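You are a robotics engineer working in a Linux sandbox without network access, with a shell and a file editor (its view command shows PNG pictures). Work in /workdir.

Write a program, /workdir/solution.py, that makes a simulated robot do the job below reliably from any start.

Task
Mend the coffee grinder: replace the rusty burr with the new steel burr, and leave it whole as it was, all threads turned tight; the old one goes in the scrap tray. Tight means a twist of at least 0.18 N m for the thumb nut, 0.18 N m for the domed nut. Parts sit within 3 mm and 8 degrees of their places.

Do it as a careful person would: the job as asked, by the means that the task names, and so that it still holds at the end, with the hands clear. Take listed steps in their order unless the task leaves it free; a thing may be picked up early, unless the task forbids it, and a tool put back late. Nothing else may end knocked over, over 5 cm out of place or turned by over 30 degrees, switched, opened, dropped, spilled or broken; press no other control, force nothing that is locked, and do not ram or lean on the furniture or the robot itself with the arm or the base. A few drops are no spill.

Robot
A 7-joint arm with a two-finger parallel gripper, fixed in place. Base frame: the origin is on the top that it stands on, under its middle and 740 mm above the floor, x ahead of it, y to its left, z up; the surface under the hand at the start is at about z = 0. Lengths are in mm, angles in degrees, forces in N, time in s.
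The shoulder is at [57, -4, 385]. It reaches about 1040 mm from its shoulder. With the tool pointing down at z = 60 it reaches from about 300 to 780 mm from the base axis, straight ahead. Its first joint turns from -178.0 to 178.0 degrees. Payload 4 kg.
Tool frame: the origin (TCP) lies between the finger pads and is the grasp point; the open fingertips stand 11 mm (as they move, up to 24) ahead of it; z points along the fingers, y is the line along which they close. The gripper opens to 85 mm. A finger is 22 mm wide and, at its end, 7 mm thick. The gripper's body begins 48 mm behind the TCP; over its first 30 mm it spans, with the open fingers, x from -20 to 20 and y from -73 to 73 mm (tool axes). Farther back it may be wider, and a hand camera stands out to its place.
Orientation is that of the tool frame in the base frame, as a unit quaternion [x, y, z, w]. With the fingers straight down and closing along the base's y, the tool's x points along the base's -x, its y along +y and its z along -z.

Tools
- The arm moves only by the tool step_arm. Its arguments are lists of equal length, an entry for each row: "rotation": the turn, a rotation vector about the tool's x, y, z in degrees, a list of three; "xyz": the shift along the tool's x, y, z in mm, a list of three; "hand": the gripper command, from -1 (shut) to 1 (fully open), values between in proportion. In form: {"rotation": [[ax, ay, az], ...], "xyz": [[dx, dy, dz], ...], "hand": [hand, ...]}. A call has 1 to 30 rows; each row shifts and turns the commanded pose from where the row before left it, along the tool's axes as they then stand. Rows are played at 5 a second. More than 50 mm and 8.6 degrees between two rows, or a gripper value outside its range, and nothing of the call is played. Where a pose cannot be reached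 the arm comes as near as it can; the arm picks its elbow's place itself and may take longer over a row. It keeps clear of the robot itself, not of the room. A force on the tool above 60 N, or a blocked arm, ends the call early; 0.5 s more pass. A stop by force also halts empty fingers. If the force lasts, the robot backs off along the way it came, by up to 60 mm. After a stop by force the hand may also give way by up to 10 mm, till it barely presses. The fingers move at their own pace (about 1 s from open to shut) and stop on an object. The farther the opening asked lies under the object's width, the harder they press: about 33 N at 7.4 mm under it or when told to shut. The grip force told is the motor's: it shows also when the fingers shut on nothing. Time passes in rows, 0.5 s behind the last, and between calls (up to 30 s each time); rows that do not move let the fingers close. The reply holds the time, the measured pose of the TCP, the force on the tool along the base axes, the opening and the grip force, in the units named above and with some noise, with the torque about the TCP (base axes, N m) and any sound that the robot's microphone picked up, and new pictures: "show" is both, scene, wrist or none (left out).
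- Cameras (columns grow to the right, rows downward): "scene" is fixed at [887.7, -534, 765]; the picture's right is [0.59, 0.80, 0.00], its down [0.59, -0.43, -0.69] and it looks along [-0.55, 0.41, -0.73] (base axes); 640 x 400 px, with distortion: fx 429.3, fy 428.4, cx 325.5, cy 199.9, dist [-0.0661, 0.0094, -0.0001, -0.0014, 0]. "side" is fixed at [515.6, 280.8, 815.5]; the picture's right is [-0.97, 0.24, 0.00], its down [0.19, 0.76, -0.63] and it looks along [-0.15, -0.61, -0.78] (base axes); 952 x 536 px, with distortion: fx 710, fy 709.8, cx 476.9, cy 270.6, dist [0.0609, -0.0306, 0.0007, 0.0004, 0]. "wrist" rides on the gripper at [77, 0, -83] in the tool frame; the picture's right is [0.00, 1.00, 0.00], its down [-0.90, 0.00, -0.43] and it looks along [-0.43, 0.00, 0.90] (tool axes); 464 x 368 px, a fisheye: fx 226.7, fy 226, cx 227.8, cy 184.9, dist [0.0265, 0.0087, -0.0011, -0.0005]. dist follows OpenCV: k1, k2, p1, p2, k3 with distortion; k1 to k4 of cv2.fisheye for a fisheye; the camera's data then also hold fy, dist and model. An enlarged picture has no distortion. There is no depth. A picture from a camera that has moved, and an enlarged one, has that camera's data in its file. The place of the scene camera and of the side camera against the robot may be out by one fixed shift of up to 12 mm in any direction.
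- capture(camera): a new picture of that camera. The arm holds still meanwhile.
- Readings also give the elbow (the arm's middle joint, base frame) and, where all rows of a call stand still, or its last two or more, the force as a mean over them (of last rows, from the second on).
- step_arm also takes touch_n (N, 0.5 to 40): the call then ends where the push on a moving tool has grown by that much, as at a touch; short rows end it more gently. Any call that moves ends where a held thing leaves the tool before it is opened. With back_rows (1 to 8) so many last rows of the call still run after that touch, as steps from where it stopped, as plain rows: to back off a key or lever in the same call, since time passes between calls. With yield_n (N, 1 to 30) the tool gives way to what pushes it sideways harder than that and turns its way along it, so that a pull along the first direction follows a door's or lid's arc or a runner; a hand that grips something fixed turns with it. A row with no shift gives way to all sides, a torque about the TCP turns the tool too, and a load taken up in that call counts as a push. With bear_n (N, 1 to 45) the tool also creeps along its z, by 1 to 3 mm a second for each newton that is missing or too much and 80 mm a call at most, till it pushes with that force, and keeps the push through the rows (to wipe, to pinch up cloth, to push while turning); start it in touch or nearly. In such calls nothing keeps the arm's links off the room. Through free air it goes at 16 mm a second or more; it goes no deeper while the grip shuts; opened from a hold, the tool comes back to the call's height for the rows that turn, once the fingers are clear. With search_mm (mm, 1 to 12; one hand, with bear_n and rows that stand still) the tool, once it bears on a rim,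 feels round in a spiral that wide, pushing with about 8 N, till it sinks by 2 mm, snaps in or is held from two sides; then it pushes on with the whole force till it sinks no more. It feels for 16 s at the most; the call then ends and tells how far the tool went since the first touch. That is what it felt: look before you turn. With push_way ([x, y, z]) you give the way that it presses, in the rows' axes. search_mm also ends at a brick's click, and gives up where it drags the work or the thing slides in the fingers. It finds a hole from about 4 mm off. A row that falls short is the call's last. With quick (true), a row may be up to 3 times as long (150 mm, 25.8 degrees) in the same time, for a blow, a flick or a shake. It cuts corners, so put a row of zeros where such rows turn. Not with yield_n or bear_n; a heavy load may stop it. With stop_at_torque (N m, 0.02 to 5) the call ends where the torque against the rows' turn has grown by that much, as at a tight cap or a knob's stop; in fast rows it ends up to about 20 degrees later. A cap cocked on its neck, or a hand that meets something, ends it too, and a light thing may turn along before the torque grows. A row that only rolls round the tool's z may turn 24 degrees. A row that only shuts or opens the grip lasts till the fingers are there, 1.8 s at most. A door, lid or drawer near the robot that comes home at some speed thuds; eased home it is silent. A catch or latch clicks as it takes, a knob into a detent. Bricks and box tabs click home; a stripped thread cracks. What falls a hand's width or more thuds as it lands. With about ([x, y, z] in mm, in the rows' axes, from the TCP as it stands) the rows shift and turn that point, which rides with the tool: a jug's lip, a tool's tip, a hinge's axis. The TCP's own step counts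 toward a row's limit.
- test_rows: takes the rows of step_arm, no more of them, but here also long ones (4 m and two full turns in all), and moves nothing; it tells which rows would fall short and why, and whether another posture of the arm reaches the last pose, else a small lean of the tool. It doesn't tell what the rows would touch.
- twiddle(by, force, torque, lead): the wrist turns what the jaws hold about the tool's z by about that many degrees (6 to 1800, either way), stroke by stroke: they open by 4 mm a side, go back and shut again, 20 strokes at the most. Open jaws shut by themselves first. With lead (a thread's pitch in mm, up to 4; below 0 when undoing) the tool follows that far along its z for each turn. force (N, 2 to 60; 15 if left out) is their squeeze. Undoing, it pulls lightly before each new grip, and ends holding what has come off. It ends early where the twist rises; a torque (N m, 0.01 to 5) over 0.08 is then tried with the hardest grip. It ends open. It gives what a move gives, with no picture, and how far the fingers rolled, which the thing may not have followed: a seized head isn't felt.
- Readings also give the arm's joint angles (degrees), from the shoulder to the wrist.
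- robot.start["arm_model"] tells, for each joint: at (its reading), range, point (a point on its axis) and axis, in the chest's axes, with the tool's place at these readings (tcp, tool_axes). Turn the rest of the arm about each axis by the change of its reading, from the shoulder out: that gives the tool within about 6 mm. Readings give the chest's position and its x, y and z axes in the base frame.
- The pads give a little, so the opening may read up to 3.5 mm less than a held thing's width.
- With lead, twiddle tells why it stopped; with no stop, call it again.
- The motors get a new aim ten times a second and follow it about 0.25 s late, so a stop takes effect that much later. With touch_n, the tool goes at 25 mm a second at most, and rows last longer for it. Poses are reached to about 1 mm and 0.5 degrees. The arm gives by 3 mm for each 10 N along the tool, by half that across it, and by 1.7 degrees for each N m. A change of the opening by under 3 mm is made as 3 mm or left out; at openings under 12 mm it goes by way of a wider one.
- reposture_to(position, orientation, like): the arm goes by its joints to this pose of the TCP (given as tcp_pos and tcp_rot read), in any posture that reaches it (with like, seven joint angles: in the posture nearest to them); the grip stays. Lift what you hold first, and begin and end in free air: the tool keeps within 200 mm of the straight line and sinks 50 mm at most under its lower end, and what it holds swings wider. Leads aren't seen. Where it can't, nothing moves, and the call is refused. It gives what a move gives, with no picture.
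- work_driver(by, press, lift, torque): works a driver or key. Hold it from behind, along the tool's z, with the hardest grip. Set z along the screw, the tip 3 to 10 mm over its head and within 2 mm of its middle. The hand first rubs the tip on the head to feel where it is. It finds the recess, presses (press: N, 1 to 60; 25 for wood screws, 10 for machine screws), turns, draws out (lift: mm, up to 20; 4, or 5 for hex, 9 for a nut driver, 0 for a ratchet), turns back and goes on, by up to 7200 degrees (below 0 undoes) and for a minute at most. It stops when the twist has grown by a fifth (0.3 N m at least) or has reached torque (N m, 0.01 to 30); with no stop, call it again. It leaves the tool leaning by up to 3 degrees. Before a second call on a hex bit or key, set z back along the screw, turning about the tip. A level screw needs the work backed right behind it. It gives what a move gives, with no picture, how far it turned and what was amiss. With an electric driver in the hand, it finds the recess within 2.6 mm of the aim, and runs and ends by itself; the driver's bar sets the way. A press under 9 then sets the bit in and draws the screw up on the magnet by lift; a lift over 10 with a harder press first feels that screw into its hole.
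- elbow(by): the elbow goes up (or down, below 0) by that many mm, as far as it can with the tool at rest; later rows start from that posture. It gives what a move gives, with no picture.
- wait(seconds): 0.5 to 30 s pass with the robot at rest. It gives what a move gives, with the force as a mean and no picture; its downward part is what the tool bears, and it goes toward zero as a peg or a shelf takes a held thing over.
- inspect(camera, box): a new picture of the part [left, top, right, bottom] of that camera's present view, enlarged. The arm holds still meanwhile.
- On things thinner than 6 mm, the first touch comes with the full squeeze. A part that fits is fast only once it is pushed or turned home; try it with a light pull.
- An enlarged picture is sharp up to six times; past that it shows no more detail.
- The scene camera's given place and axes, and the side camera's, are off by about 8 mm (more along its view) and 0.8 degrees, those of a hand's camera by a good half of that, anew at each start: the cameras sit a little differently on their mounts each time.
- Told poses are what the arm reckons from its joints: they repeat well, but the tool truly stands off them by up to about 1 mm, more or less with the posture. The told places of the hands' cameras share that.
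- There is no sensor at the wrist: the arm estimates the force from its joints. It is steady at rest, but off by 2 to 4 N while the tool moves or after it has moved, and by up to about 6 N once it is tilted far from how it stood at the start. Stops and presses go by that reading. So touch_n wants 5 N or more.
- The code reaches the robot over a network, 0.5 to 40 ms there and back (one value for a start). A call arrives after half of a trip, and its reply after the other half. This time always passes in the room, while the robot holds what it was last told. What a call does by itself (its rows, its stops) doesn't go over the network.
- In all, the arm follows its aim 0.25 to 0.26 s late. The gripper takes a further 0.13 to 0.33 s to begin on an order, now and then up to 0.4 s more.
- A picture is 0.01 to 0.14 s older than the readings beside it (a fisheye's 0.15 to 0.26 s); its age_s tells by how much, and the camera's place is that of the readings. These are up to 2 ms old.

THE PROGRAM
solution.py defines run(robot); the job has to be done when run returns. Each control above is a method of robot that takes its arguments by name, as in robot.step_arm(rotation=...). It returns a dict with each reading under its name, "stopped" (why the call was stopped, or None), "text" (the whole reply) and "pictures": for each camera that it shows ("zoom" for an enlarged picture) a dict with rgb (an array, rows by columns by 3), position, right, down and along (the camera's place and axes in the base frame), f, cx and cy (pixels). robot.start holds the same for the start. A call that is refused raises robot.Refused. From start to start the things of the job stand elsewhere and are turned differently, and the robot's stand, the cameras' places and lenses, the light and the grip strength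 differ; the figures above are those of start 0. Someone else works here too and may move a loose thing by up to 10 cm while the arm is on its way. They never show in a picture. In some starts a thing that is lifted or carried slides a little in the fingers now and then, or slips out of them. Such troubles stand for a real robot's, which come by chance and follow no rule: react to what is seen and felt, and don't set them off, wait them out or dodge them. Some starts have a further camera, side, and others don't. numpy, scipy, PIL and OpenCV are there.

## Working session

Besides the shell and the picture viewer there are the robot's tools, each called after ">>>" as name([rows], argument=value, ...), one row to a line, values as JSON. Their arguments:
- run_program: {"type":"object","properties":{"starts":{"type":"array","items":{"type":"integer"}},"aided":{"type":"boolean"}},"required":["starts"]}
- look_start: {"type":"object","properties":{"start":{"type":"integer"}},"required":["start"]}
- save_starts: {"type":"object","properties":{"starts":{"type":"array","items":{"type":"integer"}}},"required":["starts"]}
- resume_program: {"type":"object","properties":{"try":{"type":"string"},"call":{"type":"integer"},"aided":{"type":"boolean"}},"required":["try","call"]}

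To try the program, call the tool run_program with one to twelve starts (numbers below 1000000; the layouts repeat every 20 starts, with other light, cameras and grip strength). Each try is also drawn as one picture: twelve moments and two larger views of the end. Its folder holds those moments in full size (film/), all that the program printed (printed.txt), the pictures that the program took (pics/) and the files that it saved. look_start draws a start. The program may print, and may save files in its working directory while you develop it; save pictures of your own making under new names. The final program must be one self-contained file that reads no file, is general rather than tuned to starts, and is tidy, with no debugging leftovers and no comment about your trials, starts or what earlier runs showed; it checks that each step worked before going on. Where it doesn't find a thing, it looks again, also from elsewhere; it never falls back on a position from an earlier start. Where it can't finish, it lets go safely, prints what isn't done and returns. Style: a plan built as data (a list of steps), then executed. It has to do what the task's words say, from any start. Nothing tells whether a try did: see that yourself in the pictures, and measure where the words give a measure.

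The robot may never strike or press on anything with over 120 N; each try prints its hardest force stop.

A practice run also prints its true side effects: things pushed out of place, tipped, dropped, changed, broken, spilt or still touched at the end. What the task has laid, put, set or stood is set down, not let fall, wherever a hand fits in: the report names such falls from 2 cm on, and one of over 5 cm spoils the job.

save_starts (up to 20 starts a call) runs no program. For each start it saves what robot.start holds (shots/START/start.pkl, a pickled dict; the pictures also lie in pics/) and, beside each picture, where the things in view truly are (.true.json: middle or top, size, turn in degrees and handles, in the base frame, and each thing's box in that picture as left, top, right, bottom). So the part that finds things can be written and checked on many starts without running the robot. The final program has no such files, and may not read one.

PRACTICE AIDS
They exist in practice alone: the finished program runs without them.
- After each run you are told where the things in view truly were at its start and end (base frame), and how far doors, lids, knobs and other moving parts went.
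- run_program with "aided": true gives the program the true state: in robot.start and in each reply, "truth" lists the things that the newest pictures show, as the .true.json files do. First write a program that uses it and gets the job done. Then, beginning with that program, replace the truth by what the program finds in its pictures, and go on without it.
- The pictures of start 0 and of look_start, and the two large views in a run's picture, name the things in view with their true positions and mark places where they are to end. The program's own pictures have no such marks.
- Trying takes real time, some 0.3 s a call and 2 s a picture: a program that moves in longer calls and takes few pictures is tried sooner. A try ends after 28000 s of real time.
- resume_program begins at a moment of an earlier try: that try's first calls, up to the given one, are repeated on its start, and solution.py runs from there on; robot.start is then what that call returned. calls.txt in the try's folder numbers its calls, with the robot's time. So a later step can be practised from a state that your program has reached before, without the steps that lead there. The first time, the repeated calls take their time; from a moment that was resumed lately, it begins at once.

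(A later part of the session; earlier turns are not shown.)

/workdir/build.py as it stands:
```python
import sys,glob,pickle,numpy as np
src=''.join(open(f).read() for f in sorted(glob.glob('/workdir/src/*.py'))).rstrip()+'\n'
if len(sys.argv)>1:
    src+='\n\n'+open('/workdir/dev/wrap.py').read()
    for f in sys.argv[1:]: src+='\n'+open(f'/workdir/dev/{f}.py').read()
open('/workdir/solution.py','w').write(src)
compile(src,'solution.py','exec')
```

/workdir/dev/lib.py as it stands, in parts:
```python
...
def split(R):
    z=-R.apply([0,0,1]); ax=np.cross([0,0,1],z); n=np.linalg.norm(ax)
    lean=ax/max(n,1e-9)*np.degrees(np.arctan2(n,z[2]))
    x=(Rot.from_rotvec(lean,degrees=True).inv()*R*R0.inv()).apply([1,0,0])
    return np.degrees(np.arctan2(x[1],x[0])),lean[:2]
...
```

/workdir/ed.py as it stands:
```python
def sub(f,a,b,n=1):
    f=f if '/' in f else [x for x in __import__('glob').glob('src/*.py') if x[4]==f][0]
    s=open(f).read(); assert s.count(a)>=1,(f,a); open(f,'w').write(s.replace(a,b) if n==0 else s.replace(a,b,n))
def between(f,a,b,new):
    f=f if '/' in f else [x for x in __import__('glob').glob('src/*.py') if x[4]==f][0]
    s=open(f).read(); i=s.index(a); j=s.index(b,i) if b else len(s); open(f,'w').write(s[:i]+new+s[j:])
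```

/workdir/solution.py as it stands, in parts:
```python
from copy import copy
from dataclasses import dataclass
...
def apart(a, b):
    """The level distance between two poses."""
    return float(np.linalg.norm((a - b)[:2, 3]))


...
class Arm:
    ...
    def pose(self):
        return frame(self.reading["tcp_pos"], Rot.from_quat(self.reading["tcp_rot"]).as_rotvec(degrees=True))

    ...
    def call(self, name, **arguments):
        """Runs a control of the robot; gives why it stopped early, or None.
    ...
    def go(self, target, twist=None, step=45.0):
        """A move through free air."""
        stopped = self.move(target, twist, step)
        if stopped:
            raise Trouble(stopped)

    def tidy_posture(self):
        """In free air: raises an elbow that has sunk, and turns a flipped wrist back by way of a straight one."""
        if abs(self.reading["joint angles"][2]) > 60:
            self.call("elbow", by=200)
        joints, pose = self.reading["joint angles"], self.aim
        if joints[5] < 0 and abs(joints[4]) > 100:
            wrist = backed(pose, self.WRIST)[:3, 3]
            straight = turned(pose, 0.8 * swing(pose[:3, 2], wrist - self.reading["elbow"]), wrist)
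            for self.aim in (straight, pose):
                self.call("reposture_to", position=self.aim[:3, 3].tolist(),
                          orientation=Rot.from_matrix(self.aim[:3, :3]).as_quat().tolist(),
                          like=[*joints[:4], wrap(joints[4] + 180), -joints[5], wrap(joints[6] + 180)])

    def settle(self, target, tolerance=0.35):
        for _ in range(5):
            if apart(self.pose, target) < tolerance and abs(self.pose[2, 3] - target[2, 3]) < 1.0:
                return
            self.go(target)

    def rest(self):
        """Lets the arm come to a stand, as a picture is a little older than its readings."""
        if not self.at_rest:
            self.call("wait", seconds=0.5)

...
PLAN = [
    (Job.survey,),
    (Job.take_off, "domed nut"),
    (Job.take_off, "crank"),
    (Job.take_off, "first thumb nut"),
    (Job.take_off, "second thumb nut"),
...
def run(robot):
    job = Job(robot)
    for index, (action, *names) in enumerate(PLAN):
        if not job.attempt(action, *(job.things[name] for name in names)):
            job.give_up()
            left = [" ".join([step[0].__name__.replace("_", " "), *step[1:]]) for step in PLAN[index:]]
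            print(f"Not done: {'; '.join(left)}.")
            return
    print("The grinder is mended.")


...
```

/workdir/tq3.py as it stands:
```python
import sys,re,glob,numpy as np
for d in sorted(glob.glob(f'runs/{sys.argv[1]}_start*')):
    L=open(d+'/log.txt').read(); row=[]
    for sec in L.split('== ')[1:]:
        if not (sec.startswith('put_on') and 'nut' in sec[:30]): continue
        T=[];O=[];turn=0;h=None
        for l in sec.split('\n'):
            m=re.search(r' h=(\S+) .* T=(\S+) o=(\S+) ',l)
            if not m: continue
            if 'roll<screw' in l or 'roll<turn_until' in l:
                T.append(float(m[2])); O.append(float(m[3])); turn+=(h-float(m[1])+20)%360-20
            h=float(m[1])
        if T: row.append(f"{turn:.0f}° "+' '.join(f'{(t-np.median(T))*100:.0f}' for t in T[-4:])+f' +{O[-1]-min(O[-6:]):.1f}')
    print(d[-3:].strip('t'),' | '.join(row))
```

>>> resume_program(try="021_start2", call=333)

```text
start 2: the program ran to its end; ended at 549 s after 27 calls; force stops 0; side effects: none; picture: runs/023_start2/film.png
truly, at the start (base frame, mm): new steel burr middle [506.0, -93.0, 30.0], turned 79.0 degrees; bridge bar middle [654.0, 25.0, 119.0], turned 45.0 degrees; grinder crank middle [680.0, -1.0, 150.0], turned 45.0 degrees; thumb nut middle [610.0, -19.0, 132.0], turned 45.0 degrees; thumb nut middle [698.0, 69.0, 132.0], turned 45.0 degrees; domed nut middle [654.0, 25.0, 160.0], turned 45.0 degrees; rusty burr middle [654.0, 25.0, 90.0], turned 45.0 degrees; mend scrap top [761.0, 161.0, 13.0], turned 41.0 degrees
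truly, at the end (base frame, mm): new steel burr middle [506.0, -93.0, 30.0], turned 79.0 degrees; bridge bar middle [654.0, 25.0, 119.0], turned 45.0 degrees; grinder crank middle [490.0, -38.0, 21.0], turned -128.0 degrees; thumb nut middle [610.0, -19.0, 132.0], turned 45.0 degrees; thumb nut middle [698.0, 69.0, 132.0], turned 45.0 degrees; domed nut middle [716.0, 246.0, 19.0], turned 173.0 degrees; rusty burr middle [654.0, 25.0, 90.0], turned 45.0 degrees; mend scrap top [764.0, 161.0, 13.0], turned 41.0 degrees; blue coffee grinder middle [654.0, 25.0, 85.0], turned 45.0 degrees; grey project board middle [668.0, 11.0, 5.0], turned 45.0 degrees; scrap tray middle [764.0, 161.0, 21.0], turned 41.0 degrees
[-52.3, 59.0, -99.3, 109.7, -122.5, -87.1, 118.0]
[-28.8, 19.3, -33.1, 110.5, 12.4, 53.6, -12.9] [426.2, -15.5, 289.5]
^^^^^
  File "solution.py", line 614, in rows
    stopped = self.call("step_arm", rotation=[turn_of(step).tolist() for step in batch],
                        xyz=[step[:3, 3].tolist() for step in batch], hand=[self.hand] * len(batch), **options)
  File "solution.py", line 604, in call
    self.after_call()
    ~~~~~~~~~~~~~~~^^
  File "solution.py", line 1059, in check_hold
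    raise Trouble(f"the {part.name} slipped out of the fingers")
<run_path>.Trouble: the crank slipped out of the fingers
```

```bash
cd /workdir && grep -v "rest<\|examine" runs/023_start2/log.txt | sed -E 's/ T=\S+//' | cut -c1-210 | tail -9; grep -B3 "slipped out" runs/021_start{2,5,11}/log.txt | grep -B3 "Trouble('" | grep -v "rest<" | sed -E 's/ T=\S+//; s/runs.021_start//; s/log.txt//' | cut -c1-190
```

```text
   fit#20 see<pick<fetch crank v=2 q=0.66 x=[0.0,0.03,-0.16,-0.08,-0.02,-0.01,0.03,-0.1] at=[475.09,-23.0,19.73] yaw=72.2 tilt=89.0 
353 t=538.4 go<pick<fetch n=1  p=[475.9,-23.1,63.7] h=-17.5 l=[-0.5,-3.1] F=[0.2,-0.1,-0.7] o=38.4 q=-12.1,-45.9 
354 t=540.1 reach_down<pick<fetch n=6 {'touch_n': 9} p=[477.6,-23.6,35.2] h=-18.0 l=[-0.5,-3.1] F=[-0.2,-2.5,-1.4] o=38.4 q=-8.7,-47.2 
   fit#21 see<pick<fetch crank v=1 q=0.64 x=[0.65,0.49,0.09,1.45,-0.67,-0.4] at=[474.82,-22.23,19.82] yaw=71.8 tilt=90.4 
   fit#22 see<pick<fetch crank v=3 q=0.64 x=[-0.55,-0.47,0.13,-1.01,0.6,0.38,-0.03,-0.15,-0.04,-0.06] at=[475.1,-22.89,19.95] yaw=72.1 tilt=89.4 
357 t=542.9 grip<close_on<pick n=2  p=[477.5,-23.8,35.4] h=-18.0 l=[-0.5,-3.1] F=[-0.3,-2.5,-1.1] o=22.0 q=-8.7,-47.2 
358 t=543.8 go<pick<fetch n=2  p=[475.6,-23.7,81.1] h=-17.8 l=[-0.6,-3.2] F=[0.0,-0.5,-3.0] o=22.0 q=-13.5,-44.7 
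359 t=545.5 go<rise<park n=6  p=[475.1,-23.6,208.7] h=-18.0 l=[-0.6,-3.0] F=[0.2,-0.5,-1.0] o=22.0 q=-27.1,-36.0 
360 t=549.0 go<travel<park n=7  p=[405.1,3.1,211.2] h=-27.3 l=[-34.6,-32.5] F=[-1.0,-0.9,-2.1] o=0.0 q=67.3,-121.0 ['heard: thud','stopped in row 7: the held thing left the tool; the commanded pose is now the m
2/-200 t=301.8 go<pick<_pick n=2  p=[579.8,321.6,71.8] h=30.0 l=[-0.2,0.3] F=[-1.0,-0.5,-2.7] o=25.8 q=18.3,11.4 
2/-201 t=303.6 go<rise<park n=6  p=[580.2,321.7,218.1] h=30.0 l=[-0.2,0.2] F=[-0.4,-0.6,-2.6] o=25.8 q=19.7,8.4 
2/-202 t=305.7 go<travel<park n=8  p=[633.0,282.9,217.3] h=2.9 l=[0.3,0.4] F=[-1.6,-1.4,-2.2] o=0.0 q=26.6,-10.9 ['heard: thud','stopped in row 4: the held thing left the tool; the commanded
2/:!! Trouble('the domed nut slipped out of the fingers') check_hold < call < rows < _rows < move < go < travel < park < _cycle
--
5/-447 t=726.4 go<settle<pick n=1  p=[570.6,395.4,37.0] h=53.4 l=[34.9,-26.7] F=[-4.6,-23.4,30.9] o=39.1 q=-10.4,8.1 
5/-448 t=727.9 grip<close_on<pick n=2  p=[565.4,397.8,39.7] h=53.8 l=[35.0,-26.2] F=[-11.3,-23.5,35.9] o=21.6 q=-10.5,8.1 
5/-449 t=728.9 go<pick<_pick n=2  p=[544.4,381.6,50.8] h=52.6 l=[32.4,-28.7] F=[1.5,-2.1,0.7] o=0.0 q=-5.6,8.7 ['stopped in row 2: the held thing left the tool; the commanded pose is now the
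5/:!! Trouble('the crank slipped out of the fingers') check_hold < call < rows < _rows < move < go < pick < _pick < fetch < _cycle
--
11/-1531 t=4534.0 grip<close_on<pick n=2  p=[485.0,323.4,34.7] h=44.8 l=[0.1,-0.2] F=[-1.0,-0.1,0.3] o=25.5 q=-9.5,-3.8 
11/-1532 t=4534.9 go<pick<_pick n=2  p=[484.3,322.9,79.3] h=44.8 l=[0.2,-0.2] F=[0.5,2.0,-0.3] o=20.7 q=-10.6,-3.1 
11/-1533 t=4535.4 go<rise<park n=6  p=[484.4,323.7,82.8] h=44.8 l=[0.1,-0.3] F=[-0.4,0.9,0.4] o=0.0 q=-10.6,-3.2 ['stopped in row 1: the held thing left the tool; the commanded pose is now t
11/:!! Trouble('the second thumb nut slipped out of the fingers') check_hold < call < rows < _rows < move < go < rise < park < _cycle
--
11/-1864 t=4913.1 grip<close_on<pick n=2  p=[396.4,217.6,50.6] h=30.1 l=[0.1,0.0] F=[-0.4,3.2,-1.6] o=21.6 q=-11.3,-29.8 
11/-1865 t=4914.0 go<pick<_pick n=2  p=[396.2,217.5,95.8] h=30.2 l=[-0.0,-0.0] F=[-0.8,0.8,-2.7] o=21.6 q=-16.4,-28.6 
11/-1866 t=4915.8 go<rise<park n=6  p=[396.0,217.9,233.0] h=30.2 l=[0.1,-0.1] F=[-1.1,0.2,-0.6] o=0.0 q=-27.0,-19.3 ['heard: thud','stopped in row 6: the held thing left the tool; the comman
11/:!! Trouble('the new burr slipped out of the fingers') check_hold < call < rows < _rows < move < go < rise < park < _cycle
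--
11/-2264 t=5388.7 go<pick<_pick n=2  p=[376.3,361.9,76.0] h=130.8 l=[-21.7,-18.7] F=[2.8,0.5,-1.5] o=26.0 q=-32.1,21.6 
11/-HELD {'name': 'domed nut','centre': [385.0,351.0,62.0],'size': [26.0,25.0,20.0],'yaw': 43.0,'tilt': 89,'foot_top_z': [45.0,78.0]} est [385.0,352.0,62.0] 89
11/-2268 t=5390.8 go<rise<park n=6  p=[377.2,361.6,209.6] h=130.8 l=[-21.7,-18.7] F=[-0.3,0.9,-0.6] o=0.0 q=-38.2,31.3 ['heard: thud','stopped in row 6: the held thing left the tool; the com
11/:!! Trouble('the domed nut slipped out of the fingers') check_hold < call < rows < _rows < move < go < rise < park < fetch < _cycle
```

```bash
cd /workdir && cat > /tmp/e11.py <<'EOF'
from ed import *
between('d',"    def settle","    def rest",'''    def settle(self, target, tolerance=0.35):
        """Takes out what a move has left over, unless something is in the way."""
        for _ in range(5):
            there = apart(self.pose, target) < tolerance and abs(self.pose[2, 3] - target[2, 3]) < 1.0
            if there or np.linalg.norm(self.reading["contact_force"]) > 15:
                return
            self.go(target)

''')
sub('d','''            for self.aim in (straight, pose):
                self.call("reposture_to", position=self.aim[:3, 3].tolist(),
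                          orientation=Rot.from_matrix(self.aim[:3, :3]).as_quat().tolist(),''','''            for target in (straight, pose):
                self.aim = target
                self.call("reposture_to", position=target[:3, 3].tolist(),
                          orientation=Rot.from_matrix(target[:3, :3]).as_quat().tolist(),''')
sub('a','from copy import copy','''"""Mends the coffee grinder: takes it apart, swaps the rusty burr for the new one and screws it together again.

The job is the list PLAN at the end of this file. Things are found by fitting their outlines to the pictures of
the hand's camera. Each step checks its result and is tried again after a trouble, such as a part that has slipped.
"""

from copy import copy''')
sub('h','''" ".join([step[0].__name__.replace("_", " "), *step[1:]]) for step in PLAN[index:]]''','''f"{step[0].__name__.replace('_', ' ')} {', '.join(step[1:])}".strip() for step in PLAN[index:]]''')
EOF
PYTHONPATH=/workdir python3 /tmp/e11.py; python3 build.py; python3 - <<'EOF'
import ast,re,collections
s=open('/workdir/solution.py').read(); t=ast.parse(s)
names=collections.Counter(re.findall(r'[A-Za-z_]\w*',s))
for n in ast.walk(t):
    if isinstance(n,(ast.FunctionDef,ast.ClassDef)) and names[n.name]<2: print('unused',n.name)
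    if isinstance(n,ast.Name) and isinstance(n.ctx,ast.Store) and names[n.id]<2: print('unused var',n.id,n.lineno)
    if isinstance(n,ast.alias) and names[n.asname or n.name]<2: print('import',n.name)
    if isinstance(n,ast.FunctionDef):
        used={x.id for x in ast.walk(n) if isinstance(x,ast.Name) and isinstance(x.ctx,ast.Load)}
        st={x.id for x in ast.walk(n) if isinstance(x,ast.Name) and isinstance(x.ctx,ast.Store)}|{a.arg for a in n.args.args}
        if st-used-{'_','self'}: print(n.name,st-used-{'_','self'})
print(len(s.split('\n')),[i+1 for i,l in enumerate(s.split('\n')) if len(l)>120])
EOF
python3 build.py full; rm -rf src_018.bak; cp -r src src_024.bak
```

```text
open_pads_shape {'eye'}
tray_shape {'eye'}
unused run
unused __post_init__
1650 []
```

>>> run_program(starts=[44,45,46,47,71,52,53,54,55,61])

```text
start 44: the program ran to its end; ended at 1011 s after 703 calls; force stops 0; side effects: mend nut1 on the floor; picture: runs/024_start44/film.png
truly, at the start (base frame, mm): new steel burr middle [538.0, -187.0, 30.0], turned -167.0 degrees; bridge bar middle [654.0, 25.0, 119.0], turned 45.0 degrees; grinder crank middle [680.0, -1.0, 150.0], turned 45.0 degrees; thumb nut middle [610.0, -19.0, 132.0], turned 45.0 degrees; thumb nut middle [698.0, 69.0, 132.0], turned 45.0 degrees; domed nut middle [654.0, 25.0, 160.0], turned 45.0 degrees; rusty burr middle [654.0, 25.0, 90.0], turned 45.0 degrees; mend scrap top [762.0, 161.0, 13.0], turned 41.0 degrees
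truly, at the end (base frame, mm): new steel burr middle [656.0, 23.0, 90.0], turned -141.0 degrees; bridge bar middle [655.0, 22.0, 119.0], turned 46.0 degrees; grinder crank middle [655.0, -156.0, 26.0], turned 0.0 degrees; thumb nut middle [514.0, -47.0, 17.0], turned -76.0 degrees; thumb nut middle [492.0, -216.0, -732.0], turned 92.0 degrees; domed nut middle [587.0, -77.0, 21.0], turned -26.0 degrees; rusty burr middle [752.0, 150.0, 34.0], turned 60.0 degrees; mend scrap top [763.0, 160.0, 13.0], turned 41.0 degrees; blue coffee grinder middle [655.0, 23.0, 85.0], turned 45.0 degrees; grey project board middle [669.0, 10.0, 5.0], turned 45.0 degrees; scrap tray middle [763.0, 160.0, 21.0], turned 41.0 degrees
Trouble: the domed nut slipped out of the fingers.
Trouble: the new burr slipped out of the fingers.
Trouble: the first thumb nut slipped out of the fingers.
Trouble: the hand can't get at the first thumb nut.
Trouble: the hand can't get at the first thumb nut.
Trouble: the hand can't get at the first thumb nut.
Trouble: the hand can't get at the first thumb nut.
Trouble: the hand can't get at the first thumb nut.
Not done: put on first thumb nut; put on second thumb nut; put on crank; put on domed nut; check scrapped rusty burr; check seated first thumb nut, second thumb nut, crank, domed nut; hands clear.
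[703, 157] 1011.1

start 45: the program ran to its end; ended at 1544 s after 1178 calls; force stops 0; side effects: none; picture: runs/024_start45/film.png
truly, at the start (base frame, mm): new steel burr middle [358.0, 326.0, 30.0], turned 90.0 degrees; bridge bar middle [445.0, 480.0, 119.0], turned 90.0 degrees; grinder crank middle [482.0, 480.0, 150.0], turned 90.0 degrees; thumb nut middle [445.0, 418.0, 132.0], turned 90.0 degrees; thumb nut middle [445.0, 542.0, 132.0], turned 90.0 degrees; domed nut middle [445.0, 480.0, 160.0], turned 90.0 degrees; rusty burr middle [445.0, 480.0, 90.0], turned 90.0 degrees; mend scrap top [425.0, 652.0, 13.0], turned 86.0 degrees; blue coffee grinder middle [445.0, 480.0, 85.0], turned 90.0 degrees
truly, at the end (base frame, mm): new steel burr middle [449.0, 482.0, 90.0], turned 85.0 degrees; bridge bar middle [449.0, 482.0, 119.0], turned 90.0 degrees; grinder crank middle [484.0, 482.0, 150.0], turned 90.0 degrees; thumb nut middle [448.0, 420.0, 132.0], turned -168.0 degrees; thumb nut middle [448.0, 544.0, 132.0], turned 44.0 degrees; domed nut middle [448.0, 482.0, 160.0], turned -54.0 degrees; rusty burr middle [429.0, 657.0, 34.0], turned 102.0 degrees; mend scrap top [427.0, 653.0, 13.0], turned 86.0 degrees; blue coffee grinder middle [448.0, 482.0, 85.0], turned 90.0 degrees; grey project board middle [467.0, 481.0, 5.0], turned 90.0 degrees; scrap tray middle [427.0, 653.0, 21.0], turned 86.0 degrees
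The grinder is mended.
[1178, 260] 1543.8

start 46: the program ran to its end; ended at 1156 s after 837 calls; force stops 0; side effects: none; picture: runs/024_start46/film.png
truly, at the start (base frame, mm): new steel burr middle [403.0, -122.0, 30.0], turned 156.0 degrees; bridge bar middle [430.0, 5.0, 119.0], turned 0.0 degrees; grinder crank middle [430.0, -32.0, 150.0], turned 0.0 degrees; thumb nut middle [368.0, 5.0, 132.0], turned 0.0 degrees; thumb nut middle [492.0, 5.0, 132.0], turned 0.0 degrees; domed nut middle [430.0, 5.0, 160.0], turned 0.0 degrees; rusty burr middle [430.0, 5.0, 90.0], turned 0.0 degrees; mend scrap top [602.0, 25.0, 13.0], turned -4.0 degrees; blue coffee grinder middle [430.0, 5.0, 85.0], turned 0.0 degrees; grey project board middle [430.0, -15.0, 5.0], turned 0.0 degrees
truly, at the end (base frame, mm): new steel burr middle [429.0, 2.0, 90.0], turned 176.0 degrees; bridge bar middle [429.0, 2.0, 119.0], turned 0.0 degrees; grinder crank middle [290.0, -115.0, 26.0], turned -15.0 degrees; thumb nut middle [323.0, -83.0, 21.0], turned -41.0 degrees; thumb nut middle [491.0, 2.0, 132.0], turned -139.0 degrees; domed nut middle [300.0, 116.0, 19.0], turned -77.0 degrees; rusty burr middle [603.0, 23.0, 34.0], turned -4.0 degrees; mend scrap top [602.0, 25.0, 13.0], turned -4.0 degrees; blue coffee grinder middle [429.0, 2.0, 85.0], turned 0.0 degrees; grey project board middle [430.0, -15.0, 5.0], turned 0.0 degrees; scrap tray middle [602.0, 25.0, 21.0], turned -4.0 degrees
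Trouble: the first thumb nut slipped out of the fingers.
Trouble: the second thumb nut slipped out of the fingers.
Trouble: the hand can't get at the second thumb nut.
Trouble: the hand can't get at the second thumb nut.
Trouble: the hand can't get at the second thumb nut.
Trouble: the hand can't get at the second thumb nut.
Trouble: the hand can't get at the second thumb nut.
Not done: put on second thumb nut; put on crank; put on domed nut; check scrapped rusty burr; check seated first thumb nut, second thumb nut, crank, domed nut; hands clear.
[837, 178] 1155.9

start 47: the program ran to its end; ended at 2210 s after 1408 calls; force stops 0; side effects: none; picture: runs/024_start47/film.png
truly, at the start (base frame, mm): new steel burr middle [564.0, -66.0, 30.0], turned 79.0 degrees; bridge bar middle [654.0, 25.0, 119.0], turned 45.0 degrees; grinder crank middle [680.0, -1.0, 150.0], turned 45.0 degrees; thumb nut middle [610.0, -19.0, 132.0], turned 45.0 degrees; thumb nut middle [698.0, 69.0, 132.0], turned 45.0 degrees; domed nut middle [654.0, 25.0, 160.0], turned 45.0 degrees; rusty burr middle [654.0, 25.0, 90.0], turned 45.0 degrees; mend scrap top [771.0, 126.0, 13.0], turned 43.0 degrees; blue coffee grinder middle [654.0, 25.0, 85.0], turned 45.0 degrees
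truly, at the end (base frame, mm): new steel burr middle [656.0, 24.0, 90.0], turned 98.0 degrees; bridge bar middle [656.0, 25.0, 119.0], turned 45.0 degrees; grinder crank middle [680.0, -1.0, 150.0], turned 45.0 degrees; thumb nut middle [611.0, -19.0, 132.0], turned -93.0 degrees; thumb nut middle [699.0, 68.0, 132.0], turned -22.0 degrees; domed nut middle [655.0, 25.0, 160.0], turned -94.0 degrees; rusty burr middle [761.0, 115.0, 34.0], turned 53.0 degrees; mend scrap top [771.0, 126.0, 13.0], turned 43.0 degrees; blue coffee grinder middle [655.0, 25.0, 85.0], turned 45.0 degrees; grey project board middle [669.0, 11.0, 5.0], turned 45.0 degrees; scrap tray middle [771.0, 126.0, 21.0], turned 43.0 degrees
Trouble: the rusty burr slipped out of the fingers.
Trouble: the crank slipped out of the fingers.
Trouble: the crank slipped out of the fingers.
Trouble: the crank slipped out of the fingers.
The grinder is mended.
[1408, 300] 2209.8

start 71: the program ran to its end; ended at 1468 s after 1180 calls; force stops 0; side effects: none; picture: runs/024_start71/film.png
truly, at the start (base frame, mm): new steel burr middle [453.0, 230.0, 27.0], turned -103.0 degrees; bridge bar middle [445.0, 480.0, 119.0], turned 90.0 degrees; grinder crank middle [482.0, 480.0, 150.0], turned 90.0 degrees; thumb nut middle [445.0, 418.0, 132.0], turned 90.0 degrees; thumb nut middle [445.0, 542.0, 132.0], turned 90.0 degrees; domed nut middle [445.0, 480.0, 160.0], turned 90.0 degrees; rusty burr middle [445.0, 480.0, 90.0], turned 90.0 degrees; mend scrap top [425.0, 652.0, 13.0], turned 86.0 degrees
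truly, at the end (base frame, mm): new steel burr middle [448.0, 481.0, 90.0], turned -82.0 degrees; bridge bar middle [448.0, 482.0, 119.0], turned 90.0 degrees; grinder crank middle [483.0, 482.0, 150.0], turned 90.0 degrees; thumb nut middle [448.0, 420.0, 132.0], turned -57.0 degrees; thumb nut middle [447.0, 544.0, 132.0], turned 10.0 degrees; domed nut middle [447.0, 482.0, 160.0], turned -71.0 degrees; rusty burr middle [427.0, 640.0, 34.0], turned 97.0 degrees; mend scrap top [427.0, 653.0, 13.0], turned 86.0 degrees; blue coffee grinder middle [447.0, 482.0, 85.0], turned 90.0 degrees; grey project board middle [466.0, 481.0, 5.0], turned 90.0 degrees; scrap tray middle [427.0, 653.0, 21.0], turned 86.0 degrees
The grinder is mended.
[1180, 260] 1467.8

start 52: the program ran to its end; ended at 1448 s after 1134 calls; force stops 0; side effects: none; picture: runs/024_start52/film.png
truly, at the start (base frame, mm): new steel burr middle [456.0, 379.0, 30.0], turned 175.0 degrees; bridge bar middle [345.0, 480.0, 119.0], turned 90.0 degrees; grinder crank middle [382.0, 480.0, 150.0], turned 90.0 degrees; thumb nut middle [345.0, 418.0, 132.0], turned 90.0 degrees; thumb nut middle [345.0, 542.0, 132.0], turned 90.0 degrees; domed nut middle [345.0, 480.0, 160.0], turned 90.0 degrees; rusty burr middle [345.0, 480.0, 90.0], turned 90.0 degrees; mend scrap top [325.0, 652.0, 13.0], turned 86.0 degrees; blue coffee grinder middle [345.0, 480.0, 85.0], turned 90.0 degrees; grey project board middle [365.0, 480.0, 5.0], turned 90.0 degrees
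truly, at the end (base frame, mm): new steel burr middle [341.0, 480.0, 90.0], turned -161.0 degrees; bridge bar middle [341.0, 480.0, 119.0], turned 88.0 degrees; grinder crank middle [377.0, 479.0, 150.0], turned 88.0 degrees; thumb nut middle [339.0, 418.0, 132.0], turned 0.0 degrees; thumb nut middle [343.0, 542.0, 132.0], turned -1.0 degrees; domed nut middle [341.0, 480.0, 160.0], turned 27.0 degrees; rusty burr middle [323.0, 652.0, 34.0], turned 111.0 degrees; mend scrap top [324.0, 653.0, 13.0], turned 86.0 degrees; blue coffee grinder middle [341.0, 480.0, 85.0], turned 88.0 degrees; grey project board middle [364.0, 481.0, 5.0], turned 90.0 degrees; scrap tray middle [324.0, 653.0, 21.0], turned 86.0 degrees
The grinder is mended.
[1134, 260] 1448.0

start 53: the program ran to its end; ended at 1412 s after 1177 calls; force stops 0; side effects: none; picture: runs/024_start53/film.png
truly, at the start (base frame, mm): new steel burr middle [349.0, -162.0, 30.0], turned 173.0 degrees; bridge bar middle [380.0, -45.0, 119.0], turned 0.0 degrees; grinder crank middle [380.0, -82.0, 150.0], turned 0.0 degrees; thumb nut middle [318.0, -45.0, 132.0], turned 0.0 degrees; thumb nut middle [442.0, -45.0, 132.0], turned 0.0 degrees; domed nut middle [380.0, -45.0, 160.0], turned 0.0 degrees; rusty burr middle [380.0, -45.0, 90.0], turned 0.0 degrees; mend scrap top [552.0, -25.0, 13.0], turned -4.0 degrees
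truly, at the end (base frame, mm): new steel burr middle [377.0, -43.0, 90.0], turned -158.0 degrees; bridge bar middle [376.0, -42.0, 119.0], turned 2.0 degrees; grinder crank middle [377.0, -79.0, 150.0], turned 2.0 degrees; thumb nut middle [314.0, -45.0, 132.0], turned -133.0 degrees; thumb nut middle [438.0, -41.0, 132.0], turned -114.0 degrees; domed nut middle [376.0, -43.0, 160.0], turned 25.0 degrees; rusty burr middle [553.0, -27.0, 34.0], turned 16.0 degrees; mend scrap top [553.0, -25.0, 13.0], turned -4.0 degrees; blue coffee grinder middle [376.0, -43.0, 85.0], turned 2.0 degrees; grey project board middle [381.0, -65.0, 5.0], turned 0.0 degrees; scrap tray middle [553.0, -25.0, 21.0], turned -4.0 degrees
The grinder is mended.
[1177, 260] 1412.1

start 54: the program ran to its end; ended at 1460 s after 1178 calls; force stops 0; side effects: none; picture: runs/024_start54/film.png
truly, at the start (base frame, mm): new steel burr middle [498.0, -182.0, 30.0], turned 51.0 degrees; bridge bar middle [583.0, 25.0, 119.0], turned 45.0 degrees; grinder crank middle [609.0, -1.0, 150.0], turned 45.0 degrees; thumb nut middle [540.0, -19.0, 132.0], turned 45.0 degrees; thumb nut middle [627.0, 69.0, 132.0], turned 45.0 degrees; domed nut middle [583.0, 25.0, 160.0], turned 45.0 degrees; rusty burr middle [583.0, 25.0, 90.0], turned 45.0 degrees; mend scrap top [691.0, 161.0, 13.0], turned 41.0 degrees; blue coffee grinder middle [583.0, 25.0, 85.0], turned 45.0 degrees
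truly, at the end (base frame, mm): new steel burr middle [587.0, 23.0, 90.0], turned 80.0 degrees; bridge bar middle [587.0, 22.0, 119.0], turned 45.0 degrees; grinder crank middle [611.0, -3.0, 150.0], turned 45.0 degrees; thumb nut middle [542.0, -22.0, 132.0], turned -87.0 degrees; thumb nut middle [630.0, 66.0, 132.0], turned -11.0 degrees; domed nut middle [586.0, 22.0, 160.0], turned -99.0 degrees; rusty burr middle [694.0, 160.0, 34.0], turned 61.0 degrees; mend scrap top [693.0, 160.0, 13.0], turned 41.0 degrees; blue coffee grinder middle [586.0, 22.0, 85.0], turned 45.0 degrees; grey project board middle [599.0, 10.0, 5.0], turned 45.0 degrees; scrap tray middle [693.0, 160.0, 21.0], turned 41.0 degrees
The grinder is mended.
[1178, 260] 1460.0

start 55: the program ran to its end; ended at 1586 s after 1252 calls; force stops 0; side effects: none; picture: runs/024_start55/film.png
truly, at the start (base frame, mm): new steel burr middle [576.0, -87.0, 30.0], turned -175.0 degrees; bridge bar middle [654.0, 25.0, 119.0], turned 45.0 degrees; grinder crank middle [680.0, -1.0, 150.0], turned 45.0 degrees; thumb nut middle [610.0, -19.0, 132.0], turned 45.0 degrees; thumb nut middle [698.0, 69.0, 132.0], turned 45.0 degrees; domed nut middle [654.0, 25.0, 160.0], turned 45.0 degrees; rusty burr middle [654.0, 25.0, 90.0], turned 45.0 degrees; mend scrap top [761.0, 161.0, 13.0], turned 41.0 degrees; blue coffee grinder middle [654.0, 25.0, 85.0], turned 45.0 degrees; grey project board middle [668.0, 11.0, 5.0], turned 45.0 degrees
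truly, at the end (base frame, mm): new steel burr middle [656.0, 24.0, 90.0], turned -168.0 degrees; bridge bar middle [656.0, 23.0, 119.0], turned 46.0 degrees; grinder crank middle [683.0, -1.0, 150.0], turned 46.0 degrees; thumb nut middle [614.0, -21.0, 132.0], turned -164.0 degrees; thumb nut middle [699.0, 68.0, 132.0], turned -10.0 degrees; domed nut middle [656.0, 24.0, 160.0], turned -103.0 degrees; rusty burr middle [751.0, 150.0, 34.0], turned 60.0 degrees; mend scrap top [763.0, 160.0, 13.0], turned 41.0 degrees; blue coffee grinder middle [656.0, 24.0, 85.0], turned 46.0 degrees; grey project board middle [670.0, 10.0, 5.0], turned 45.0 degrees; scrap tray middle [763.0, 160.0, 21.0], turned 41.0 degrees
Trouble: the second thumb nut slipped out of the fingers.
The grinder is mended.
[1252, 279] 1585.8

start 61: the program ran to its end; ended at 1487 s after 1159 calls; force stops 0; side effects: none; picture: runs/024_start61/film.png
truly, at the start (base frame, mm): new steel burr middle [741.0, -225.0, 30.0], turned 171.0 degrees; bridge bar middle [682.0, -53.0, 119.0], turned 135.0 degrees; grinder crank middle [708.0, -27.0, 150.0], turned 135.0 degrees; thumb nut middle [726.0, -97.0, 132.0], turned 135.0 degrees; thumb nut middle [639.0, -9.0, 132.0], turned 135.0 degrees; domed nut middle [682.0, -53.0, 160.0], turned 135.0 degrees; rusty burr middle [682.0, -53.0, 90.0], turned 135.0 degrees; mend scrap top [547.0, 54.0, 13.0], turned 131.0 degrees; blue coffee grinder middle [682.0, -53.0, 85.0], turned 135.0 degrees; scrap tray middle [547.0, 54.0, 21.0], turned 131.0 degrees; grey project board middle [696.0, -39.0, 5.0], turned 135.0 degrees
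truly, at the end (base frame, mm): new steel burr middle [683.0, -52.0, 90.0], turned 175.0 degrees; bridge bar middle [683.0, -53.0, 119.0], turned 135.0 degrees; grinder crank middle [709.0, -27.0, 150.0], turned 135.0 degrees; thumb nut middle [727.0, -97.0, 132.0], turned -5.0 degrees; thumb nut middle [639.0, -9.0, 132.0], turned -11.0 degrees; domed nut middle [683.0, -53.0, 160.0], turned 9.0 degrees; rusty burr middle [550.0, 55.0, 34.0], turned 152.0 degrees; mend scrap top [547.0, 55.0, 13.0], turned 131.0 degrees; blue coffee grinder middle [683.0, -53.0, 85.0], turned 135.0 degrees; grey project board middle [697.0, -39.0, 5.0], turned 135.0 degrees; scrap tray middle [547.0, 55.0, 21.0], turned 131.0 degrees
The grinder is mended.
[1159, 260] 1486.8
```

```bash
cd /workdir && python3 tq3.py 024 && wc -l src/*.py && ls runs | tail -12
```

```text
44 
45 2196° 11 28 32 38 +0.6 | 2209° -9 20 40 45 +0.4 | 2210° 11 16 38 41 +0.6
46 2186° 8 24 55 29 +0.3
47 2213° 18 22 40 32 +1.1 | 2199° 18 29 31 42 +0.8 | 2206° -1 26 38 56 +0.4
52 2216° 7 26 49 25 +1.2 | 2207° 16 20 46 37 +0.8 | 2217° 8 20 42 36 +0.8
53 2223° 16 34 35 3 +1.1 | 2211° 13 20 18 33 +0.7 | 2193° -3 39 26 36 +0.4
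54 2222° 7 -6 39 32 +0.7 | 2193° -1 21 34 34 +0.7 | 2213° 7 41 31 6 +1.0
55 2197° 16 34 40 55 +0.4 | 2196° 9 18 37 58 +0.4 | 2219° 9 22 41 52 +0.7
61 2184° 13 19 28 43 +0.0 | 2216° 8 31 35 30 +0.8 | 2249° 24 -12 64 30 +0.8
71 2222° 22 -4 48 35 +0.6 | 2187° 12 26 44 18 +1.1 | 2229° 8 26 47 25 +0.6
  143 src/a_geom.py
  205 src/b_view.py
  173 src/c_shapes.py
  166 src/d_arm.py
   95 src/e_things.py
  246 src/f_sight.py
  260 src/g_hand.py
  361 src/h_job.py
 1649 total
022_start2
023_start2
024_start44
024_start45
024_start46
024_start47
024_start52
024_start53
024_start54
024_start55
024_start61
024_start71
```

```bash
cd /workdir && cat src/g_hand.py
```

```text
# ---------------------------------------------------------------- taking, carrying and setting down

READY = 38.0            # the opening with which the fingers go round a part
STAND_OFF = 45.0        # the fingers come and go along their own line over this length
MOST_TWIST = 165.0
HAND = hand_points(READY)


def most_lean(tool):
    """How far the hand may lean close over the board: farther with its camera on the upper side."""
    return 50.0 if tool[2, 0] > 0.3 else 31.0


def standing(part, hold, effort=1.0):
    """The turn nearest to its proper rest in which a part can be set down, with that share of the greatest lean."""
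    tool = frame(turn=part.rests[0]) @ inv(hold)
    lean = lean_of(tool)
    return turn_of(turned(tool, -unit(lean) * max(np.linalg.norm(lean) - effort * most_lean(tool), 0)) @ hold)


class Handler:
    """Takes, carries and sets down the parts, with a look before each contact."""

    def __init__(self, robot):
        self.arm = Arm(robot, self.check_hold)
        self.things = make_things()
        self.sight = Sight(self.arm, self.things)
        self.grinder, self.tray = self.things["grinder"], self.things["scrap tray"]

    @property
    def held(self):
        return next((part for part in self.sight.parts if part.hold is not None), None)

    def check_hold(self):
        part = self.held
        if part and self.arm.opening < part.width - 6:
            now = self.arm.pose @ part.hold
            part.pose = shifted(now, (part.pose - now)[:3, 3] / 2)
            part.hold, part.lost = None, True
            raise Trouble(f"the {part.name} slipped out of the fingers")

    def clear_height(self, tool):
        """The TCP height at which the hand and its load pass over everything."""
        lowest = apply(tool, HAND)[:, 2].min()
        if self.held is not None:
            lowest = min(lowest, self.held.points(tool @ self.held.hold)[:, 2].min())
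        tops = [apply(pose, box_points(box))[:, 2].max() for pose, box in self.sight.solids(self.held)]
        return max([170.0, *tops]) + 12 + tool[2, 3] - lowest

    def over(self, tool, height=0.0):
        return shifted(tool, (max(self.clear_height(tool), height, tool[2, 3]) - tool[2, 3]) * UP)

    def rise(self):
        if self.arm.pose[2, 3] < self.clear_height(self.arm.pose) - 3:
            self.arm.go(self.arm.within_reach(self.over(self.arm.aim)), step=25)

    def travel(self, tool, height=0.0):
        """Goes up, and across to high above this pose."""
        self.rise()
        target = self.arm.within_reach(self.over(tool, height))
        self.arm.go(target, self.arm.twist_at(target), step=45 if self.held is None else 25)
        self.arm.tidy_posture()

    def look_down_on(self, place, height=290.0, twist=0.0, back=40.0):
        """Brings the camera over a place, or as near as the arm gets; the tool stands this far back from it."""
        head = self.arm.azimuth(frame(place)) + twist
        out = (place - back * heading(head) - self.arm.shoulder) * LEVEL
        spot = self.arm.shoulder * LEVEL + unit(out) * np.clip(np.linalg.norm(out), 190, 800)
        self.travel(pointing(spot, head), height)

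    def find(self, thing):
        """Looks for a thing where it was last seen, then from several places over the board."""
        last = (self.grinder if thing.pose is None else thing).pose[:3, 3].copy()
        ways = [self.arm.azimuth(self.grinder.pose) + turn for turn in (180, 90, -90, 0)]
        for place in [last] + [self.grinder.pose[:3, 3] + 150 * heading(way) for way in ways]:
            self.look_down_on(place)
            if thing is self.grinder:
                if self.sight.scan_grinder(place * LEVEL + last[2] * UP):
                    return
            elif any(self.make_out(thing, spot) for spot in self.sight.scan(thing, place)[:2]):
                return
        raise Trouble(f"the {thing.name} is nowhere to be seen")

    def make_out(self, thing, spot):
        """Looks at a spot from three sides, to tell whether the thing lies there, and how."""
        views = []
        for twist in (-100, 100, 0):
            self.look_down_on(spot, 0, twist, 0)
            views.append(self.sight.close_up(thing, spot))
        pose, share = self.sight.examine(thing, spot, views)
        if share < FAIR_FIT:
            return False
        reverse = thing.symmetry == 180 and thing.pose is not None and pose[:3, 0] @ thing.pose[:3, 0] < 0
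        thing.pose, thing.lost = pose @ frame(turn=180 * UP * reverse), False
        return True

    def crowding(self, tool, solids, least):
        """A cost for how near the hand comes to these solids, and its body to the board, on its way to this pose."""
        way = [tool] + [shifted(backed(tool, STAND_OFF), up * UP) for up in (0, 50, 100)]
        room = min(gap_to(np.vstack([apply(pose, HAND) for pose in way]), solids).min(),
                   apply(tool, HAND[HAND[:, 2] < -20])[:, 2].min() - FELT_Z)
        return max(least + 15 - room, 0) ** 2 / 1.5 if room > least else np.inf

    def grips(self, part):
        """The tool poses round a part, in its frame, with the hand not too flat and the fingertips off the ground."""
        ground, tips = part.points()[:, 2].min(), box_points(((-11, -19, 23.7), (11, 19, 23.7)))
        spins = [(spin, None) for spin in range(0, 360, 15 if part.is_round else 180)]
        for spin, point in spins + list(part.spare_grips):
            most = 0 if part.mounted else 168 if part.is_round or point is not None else 28
            for pitch in range(-most, most + 1, 4):
                tool = part.pose @ part.grip(spin, pitch, point)
                if angle_between(tool[:3, 2], -UP) < most_lean(tool) and abs(tool[2, 1]) < 0.35:
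                    tool = shifted(tool, max(ground + 1.5 - apply(tool, tips)[:, 2].min(), 0) * UP)
                    for aside in (0, -5, 5):
                        grip = inv(part.pose) @ shifted(tool, aside * heading(head_of(tool)))
                        yield self.grip_cost(part, part.pose, grip) + 6 * abs(aside), grip

    def grip_cost(self, part, pose, grip):
        """Best is a grip along the part's hole; failing that, one with which it can be stood up."""
        tool, hold = pose @ grip, inv(grip)
        twists = [self.arm.twist_at(tool)]
        if part.is_straight(hold):
            cost = 2 * angle_between(hold[:3, 2], -UP) + 20 * (part.symmetry == 360 and hold[0, 0] < 0)
            if not part.is_round:
                twists.append(self.arm.twist_at(self.grinder.pose @ part.seat @ grip))
        elif gap_to(part.hull, [(grip, box) for box in gripper_boxes(READY)]).min() < 0:
            return np.inf
        else:
            tilt = tilt_of(frame(turn=standing(part, hold)))
            cost = 100 + 4 * max(tilt - 12, 0) + 0.2 * angle_between(tool[:3, 2], -UP)
        if np.abs(twists).max() > MOST_TWIST or not all(self.arm.reaches(backed(tool, by)) for by in (0, STAND_OFF)):
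            return np.inf
        return cost + abs(twists[0]) / 20 + 100 * abs(tool[2, 1])

    def choose_grip(self, part):
        """The tool pose, in the part's frame, with which the hand best reaches it and gets by its neighbours."""
        others = self.sight.solids(part)
        grip = cheapest(self.grips(part),
                        lambda grip: 0 if part.mounted else self.crowding(part.pose @ grip, others, 1))
        if grip is None:
            raise Trouble(f"the hand can't get at the {part.name}")
        return grip

    def close_on(self, part, grip):
        """Shuts the fingers on a part; they centre it and square it to the pads."""
        self.arm.grip(0)
        if abs(self.arm.opening - part.width + 0.7) > 3.5:
            self.arm.grip(READY)
            part.mounted, part.lost = False, True
            raise Trouble(f"the fingers did not close on the {part.name}")
        miss = inv(self.arm.pose) @ part.pose @ grip
        part.hold, part.mounted = frame(miss[:3, 3] * [1, 0, 1], turn_of(miss) * [0, 1, 0]) @ inv(grip), False

    def reach_down(self, tool):
        """The last stretch round a part, ready to stop at a touch."""
        if self.arm.move(tool, step=5, touch_n=9) and np.linalg.norm((self.arm.pose - tool)[:3, 3]) > 3:
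            self.arm.go(backed(self.arm.aim, 30))
            raise Trouble("the fingers met something on their way down")

    def pick(self, part):
        """Takes a part that lies loose."""
        for _ in range(6):
            if part.lost:
                self.find(part)
            grip, planned, views = self.choose_grip(part), part.pose, []
            self.travel(backed(part.pose @ grip, STAND_OFF))
            self.arm.grip(READY)
            part.lost = not self.sight.see(part, views)
            if part.lost or apart(part.pose, planned) > 12:
                continue
            self.arm.go(backed(part.pose @ grip, STAND_OFF))
            if not self.sight.see(part, views, reach=4):
                continue
            self.arm.go(backed(part.pose @ grip, 28))
            self.reach_down(part.pose @ grip)
            if self.sight.see(part, views, reach=4):
                self.arm.settle(part.pose @ grip)
                self.close_on(part, grip)
            self.arm.go(backed(self.arm.aim, STAND_OFF), step=25)
            if self.held is part:
                return
        raise Trouble(f"the {part.name} could not be taken")

    def fetch(self, part):
        """Takes a loose part so that it hangs straight; one that has fallen over is first stood up, turn by turn."""
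        for _ in range(6):
            if self.held is not part:
                self.pick(part)
            if part.is_straight(part.hold):
                return
            self.park(part)
        raise Trouble(f"the {part.name} could not be stood up")

    def free_place(self, part, effort=1.0):
        """The best pose on bare felt for a part, clear of all else and of the places kept for others; or None."""
        hold = inv(part.grip()) if part.hold is None else part.hold
        kept = [other for other in self.sight.parts if other is not part and other.place is not None]
        others = self.sight.solids(part) + [solid for other in kept for solid in other.solids(other.place)]
        spots = level_grid(self.grinder.pose[:3, 3] * LEVEL, 260, 10).reshape(-1, 3)
        now, room, options = part.pose @ inv(hold), gap_to(self.sight.ground + 12 * UP, others), []
        for yaw in bearing(self.grinder.pose[:3, 0]) + np.arange(0, 360, 15):
            rest = self.sight.resting(part, standing(part, hold, effort), yaw)
            tool, cells = rest @ inv(hold), self.sight.cells(self.footprint(part, rest) + spots[:, None])
            gaps = room[cells].min(axis=1)
            twists = wrap(head_of(tool) - bearing(tool[:3, 3] + spots - self.arm.shoulder))
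            costs = (np.linalg.norm(((tool - now)[:3, 3] + spots) * LEVEL, axis=1)
                     + 0.6 * np.abs(twists - self.arm.twist_at(now)) + 8 * np.maximum(28 - gaps, 0))
            free = (self.sight.bare[cells].mean(axis=1) > 0.98) & (gaps > 10) & (np.abs(twists) < 140)
            options += [(cost, shifted(rest, spot)) for cost, spot in zip(costs[free], spots[free])]

        def awkwardness(pose):
            retake = min(self.grip_cost(part, pose, part.grip(spin)) for spin in (0, 180)) < np.inf
            if (retake or part.is_round or tilt_of(pose) > 25) and self.arm.reaches(pose @ inv(hold), 12):
                return self.crowding(pose @ inv(hold), others, 5 + 4 * effort)
            return np.inf

        return cheapest(options, awkwardness)

    def footprint(self, part, pose):
        """Points on the board under a part and a margin round it."""
        under = np.unique(np.round((part.points(pose) - pose[:3, 3]) * LEVEL / 8), axis=0) * 8 + pose[:3, 3]
        return np.vstack([under + 10 * heading(way) for way in range(0, 360, 60)])

    def park(self, part):
        """Sets the held part down on a free place of the board."""
        self.rise()
        for effort, twist in product((1.0, 0.6, 0.0), (-120, 0, 120)):
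            pose = self.free_place(part, effort)
            if pose is None:
                self.look_down_on(self.grinder.pose[:3, 3], 280, twist, 0)
            else:
                self.travel(backed(pose @ inv(part.hold), STAND_OFF))
            self.sight.map_felt()
            if pose is not None and self.sight.bare[self.sight.cells(self.footprint(part, pose))].mean() > 0.9:
                part.place = None
                return self.set_down(part, pose)
        raise Trouble(f"there is no free place for the {part.name}")

    def set_down(self, part, pose):
        """Lowers the held part from high over this pose until it stands, lets go and looks how it lies."""
        straight = part.is_straight(part.hold)
        self.arm.go(self.arm.within_reach(backed(pose @ inv(part.hold), STAND_OFF)))
        self.sight.see_held(part)
        tool = self.arm.within_reach(pose @ inv(part.hold))
        self.arm.go(shifted(tool, 16 * UP), step=20)
        if not self.arm.move(shifted(tool, -18 * UP), step=1.5, touch_n=6):
            raise Trouble(f"the {part.name} found nothing to stand on")
        self.let_go(part)
        part.pose = shifted(pose, (part.pose - pose)[:3, 3] * LEVEL)
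        self.arm.go(backed(self.arm.aim, STAND_OFF), step=15)
        part.lost = not (straight and self.sight.see(part))
        if part.lost:
            self.find(part)

    def let_go(self, part):
        self.sight.follow()
        part.hold = None
        self.arm.grip(READY)
```

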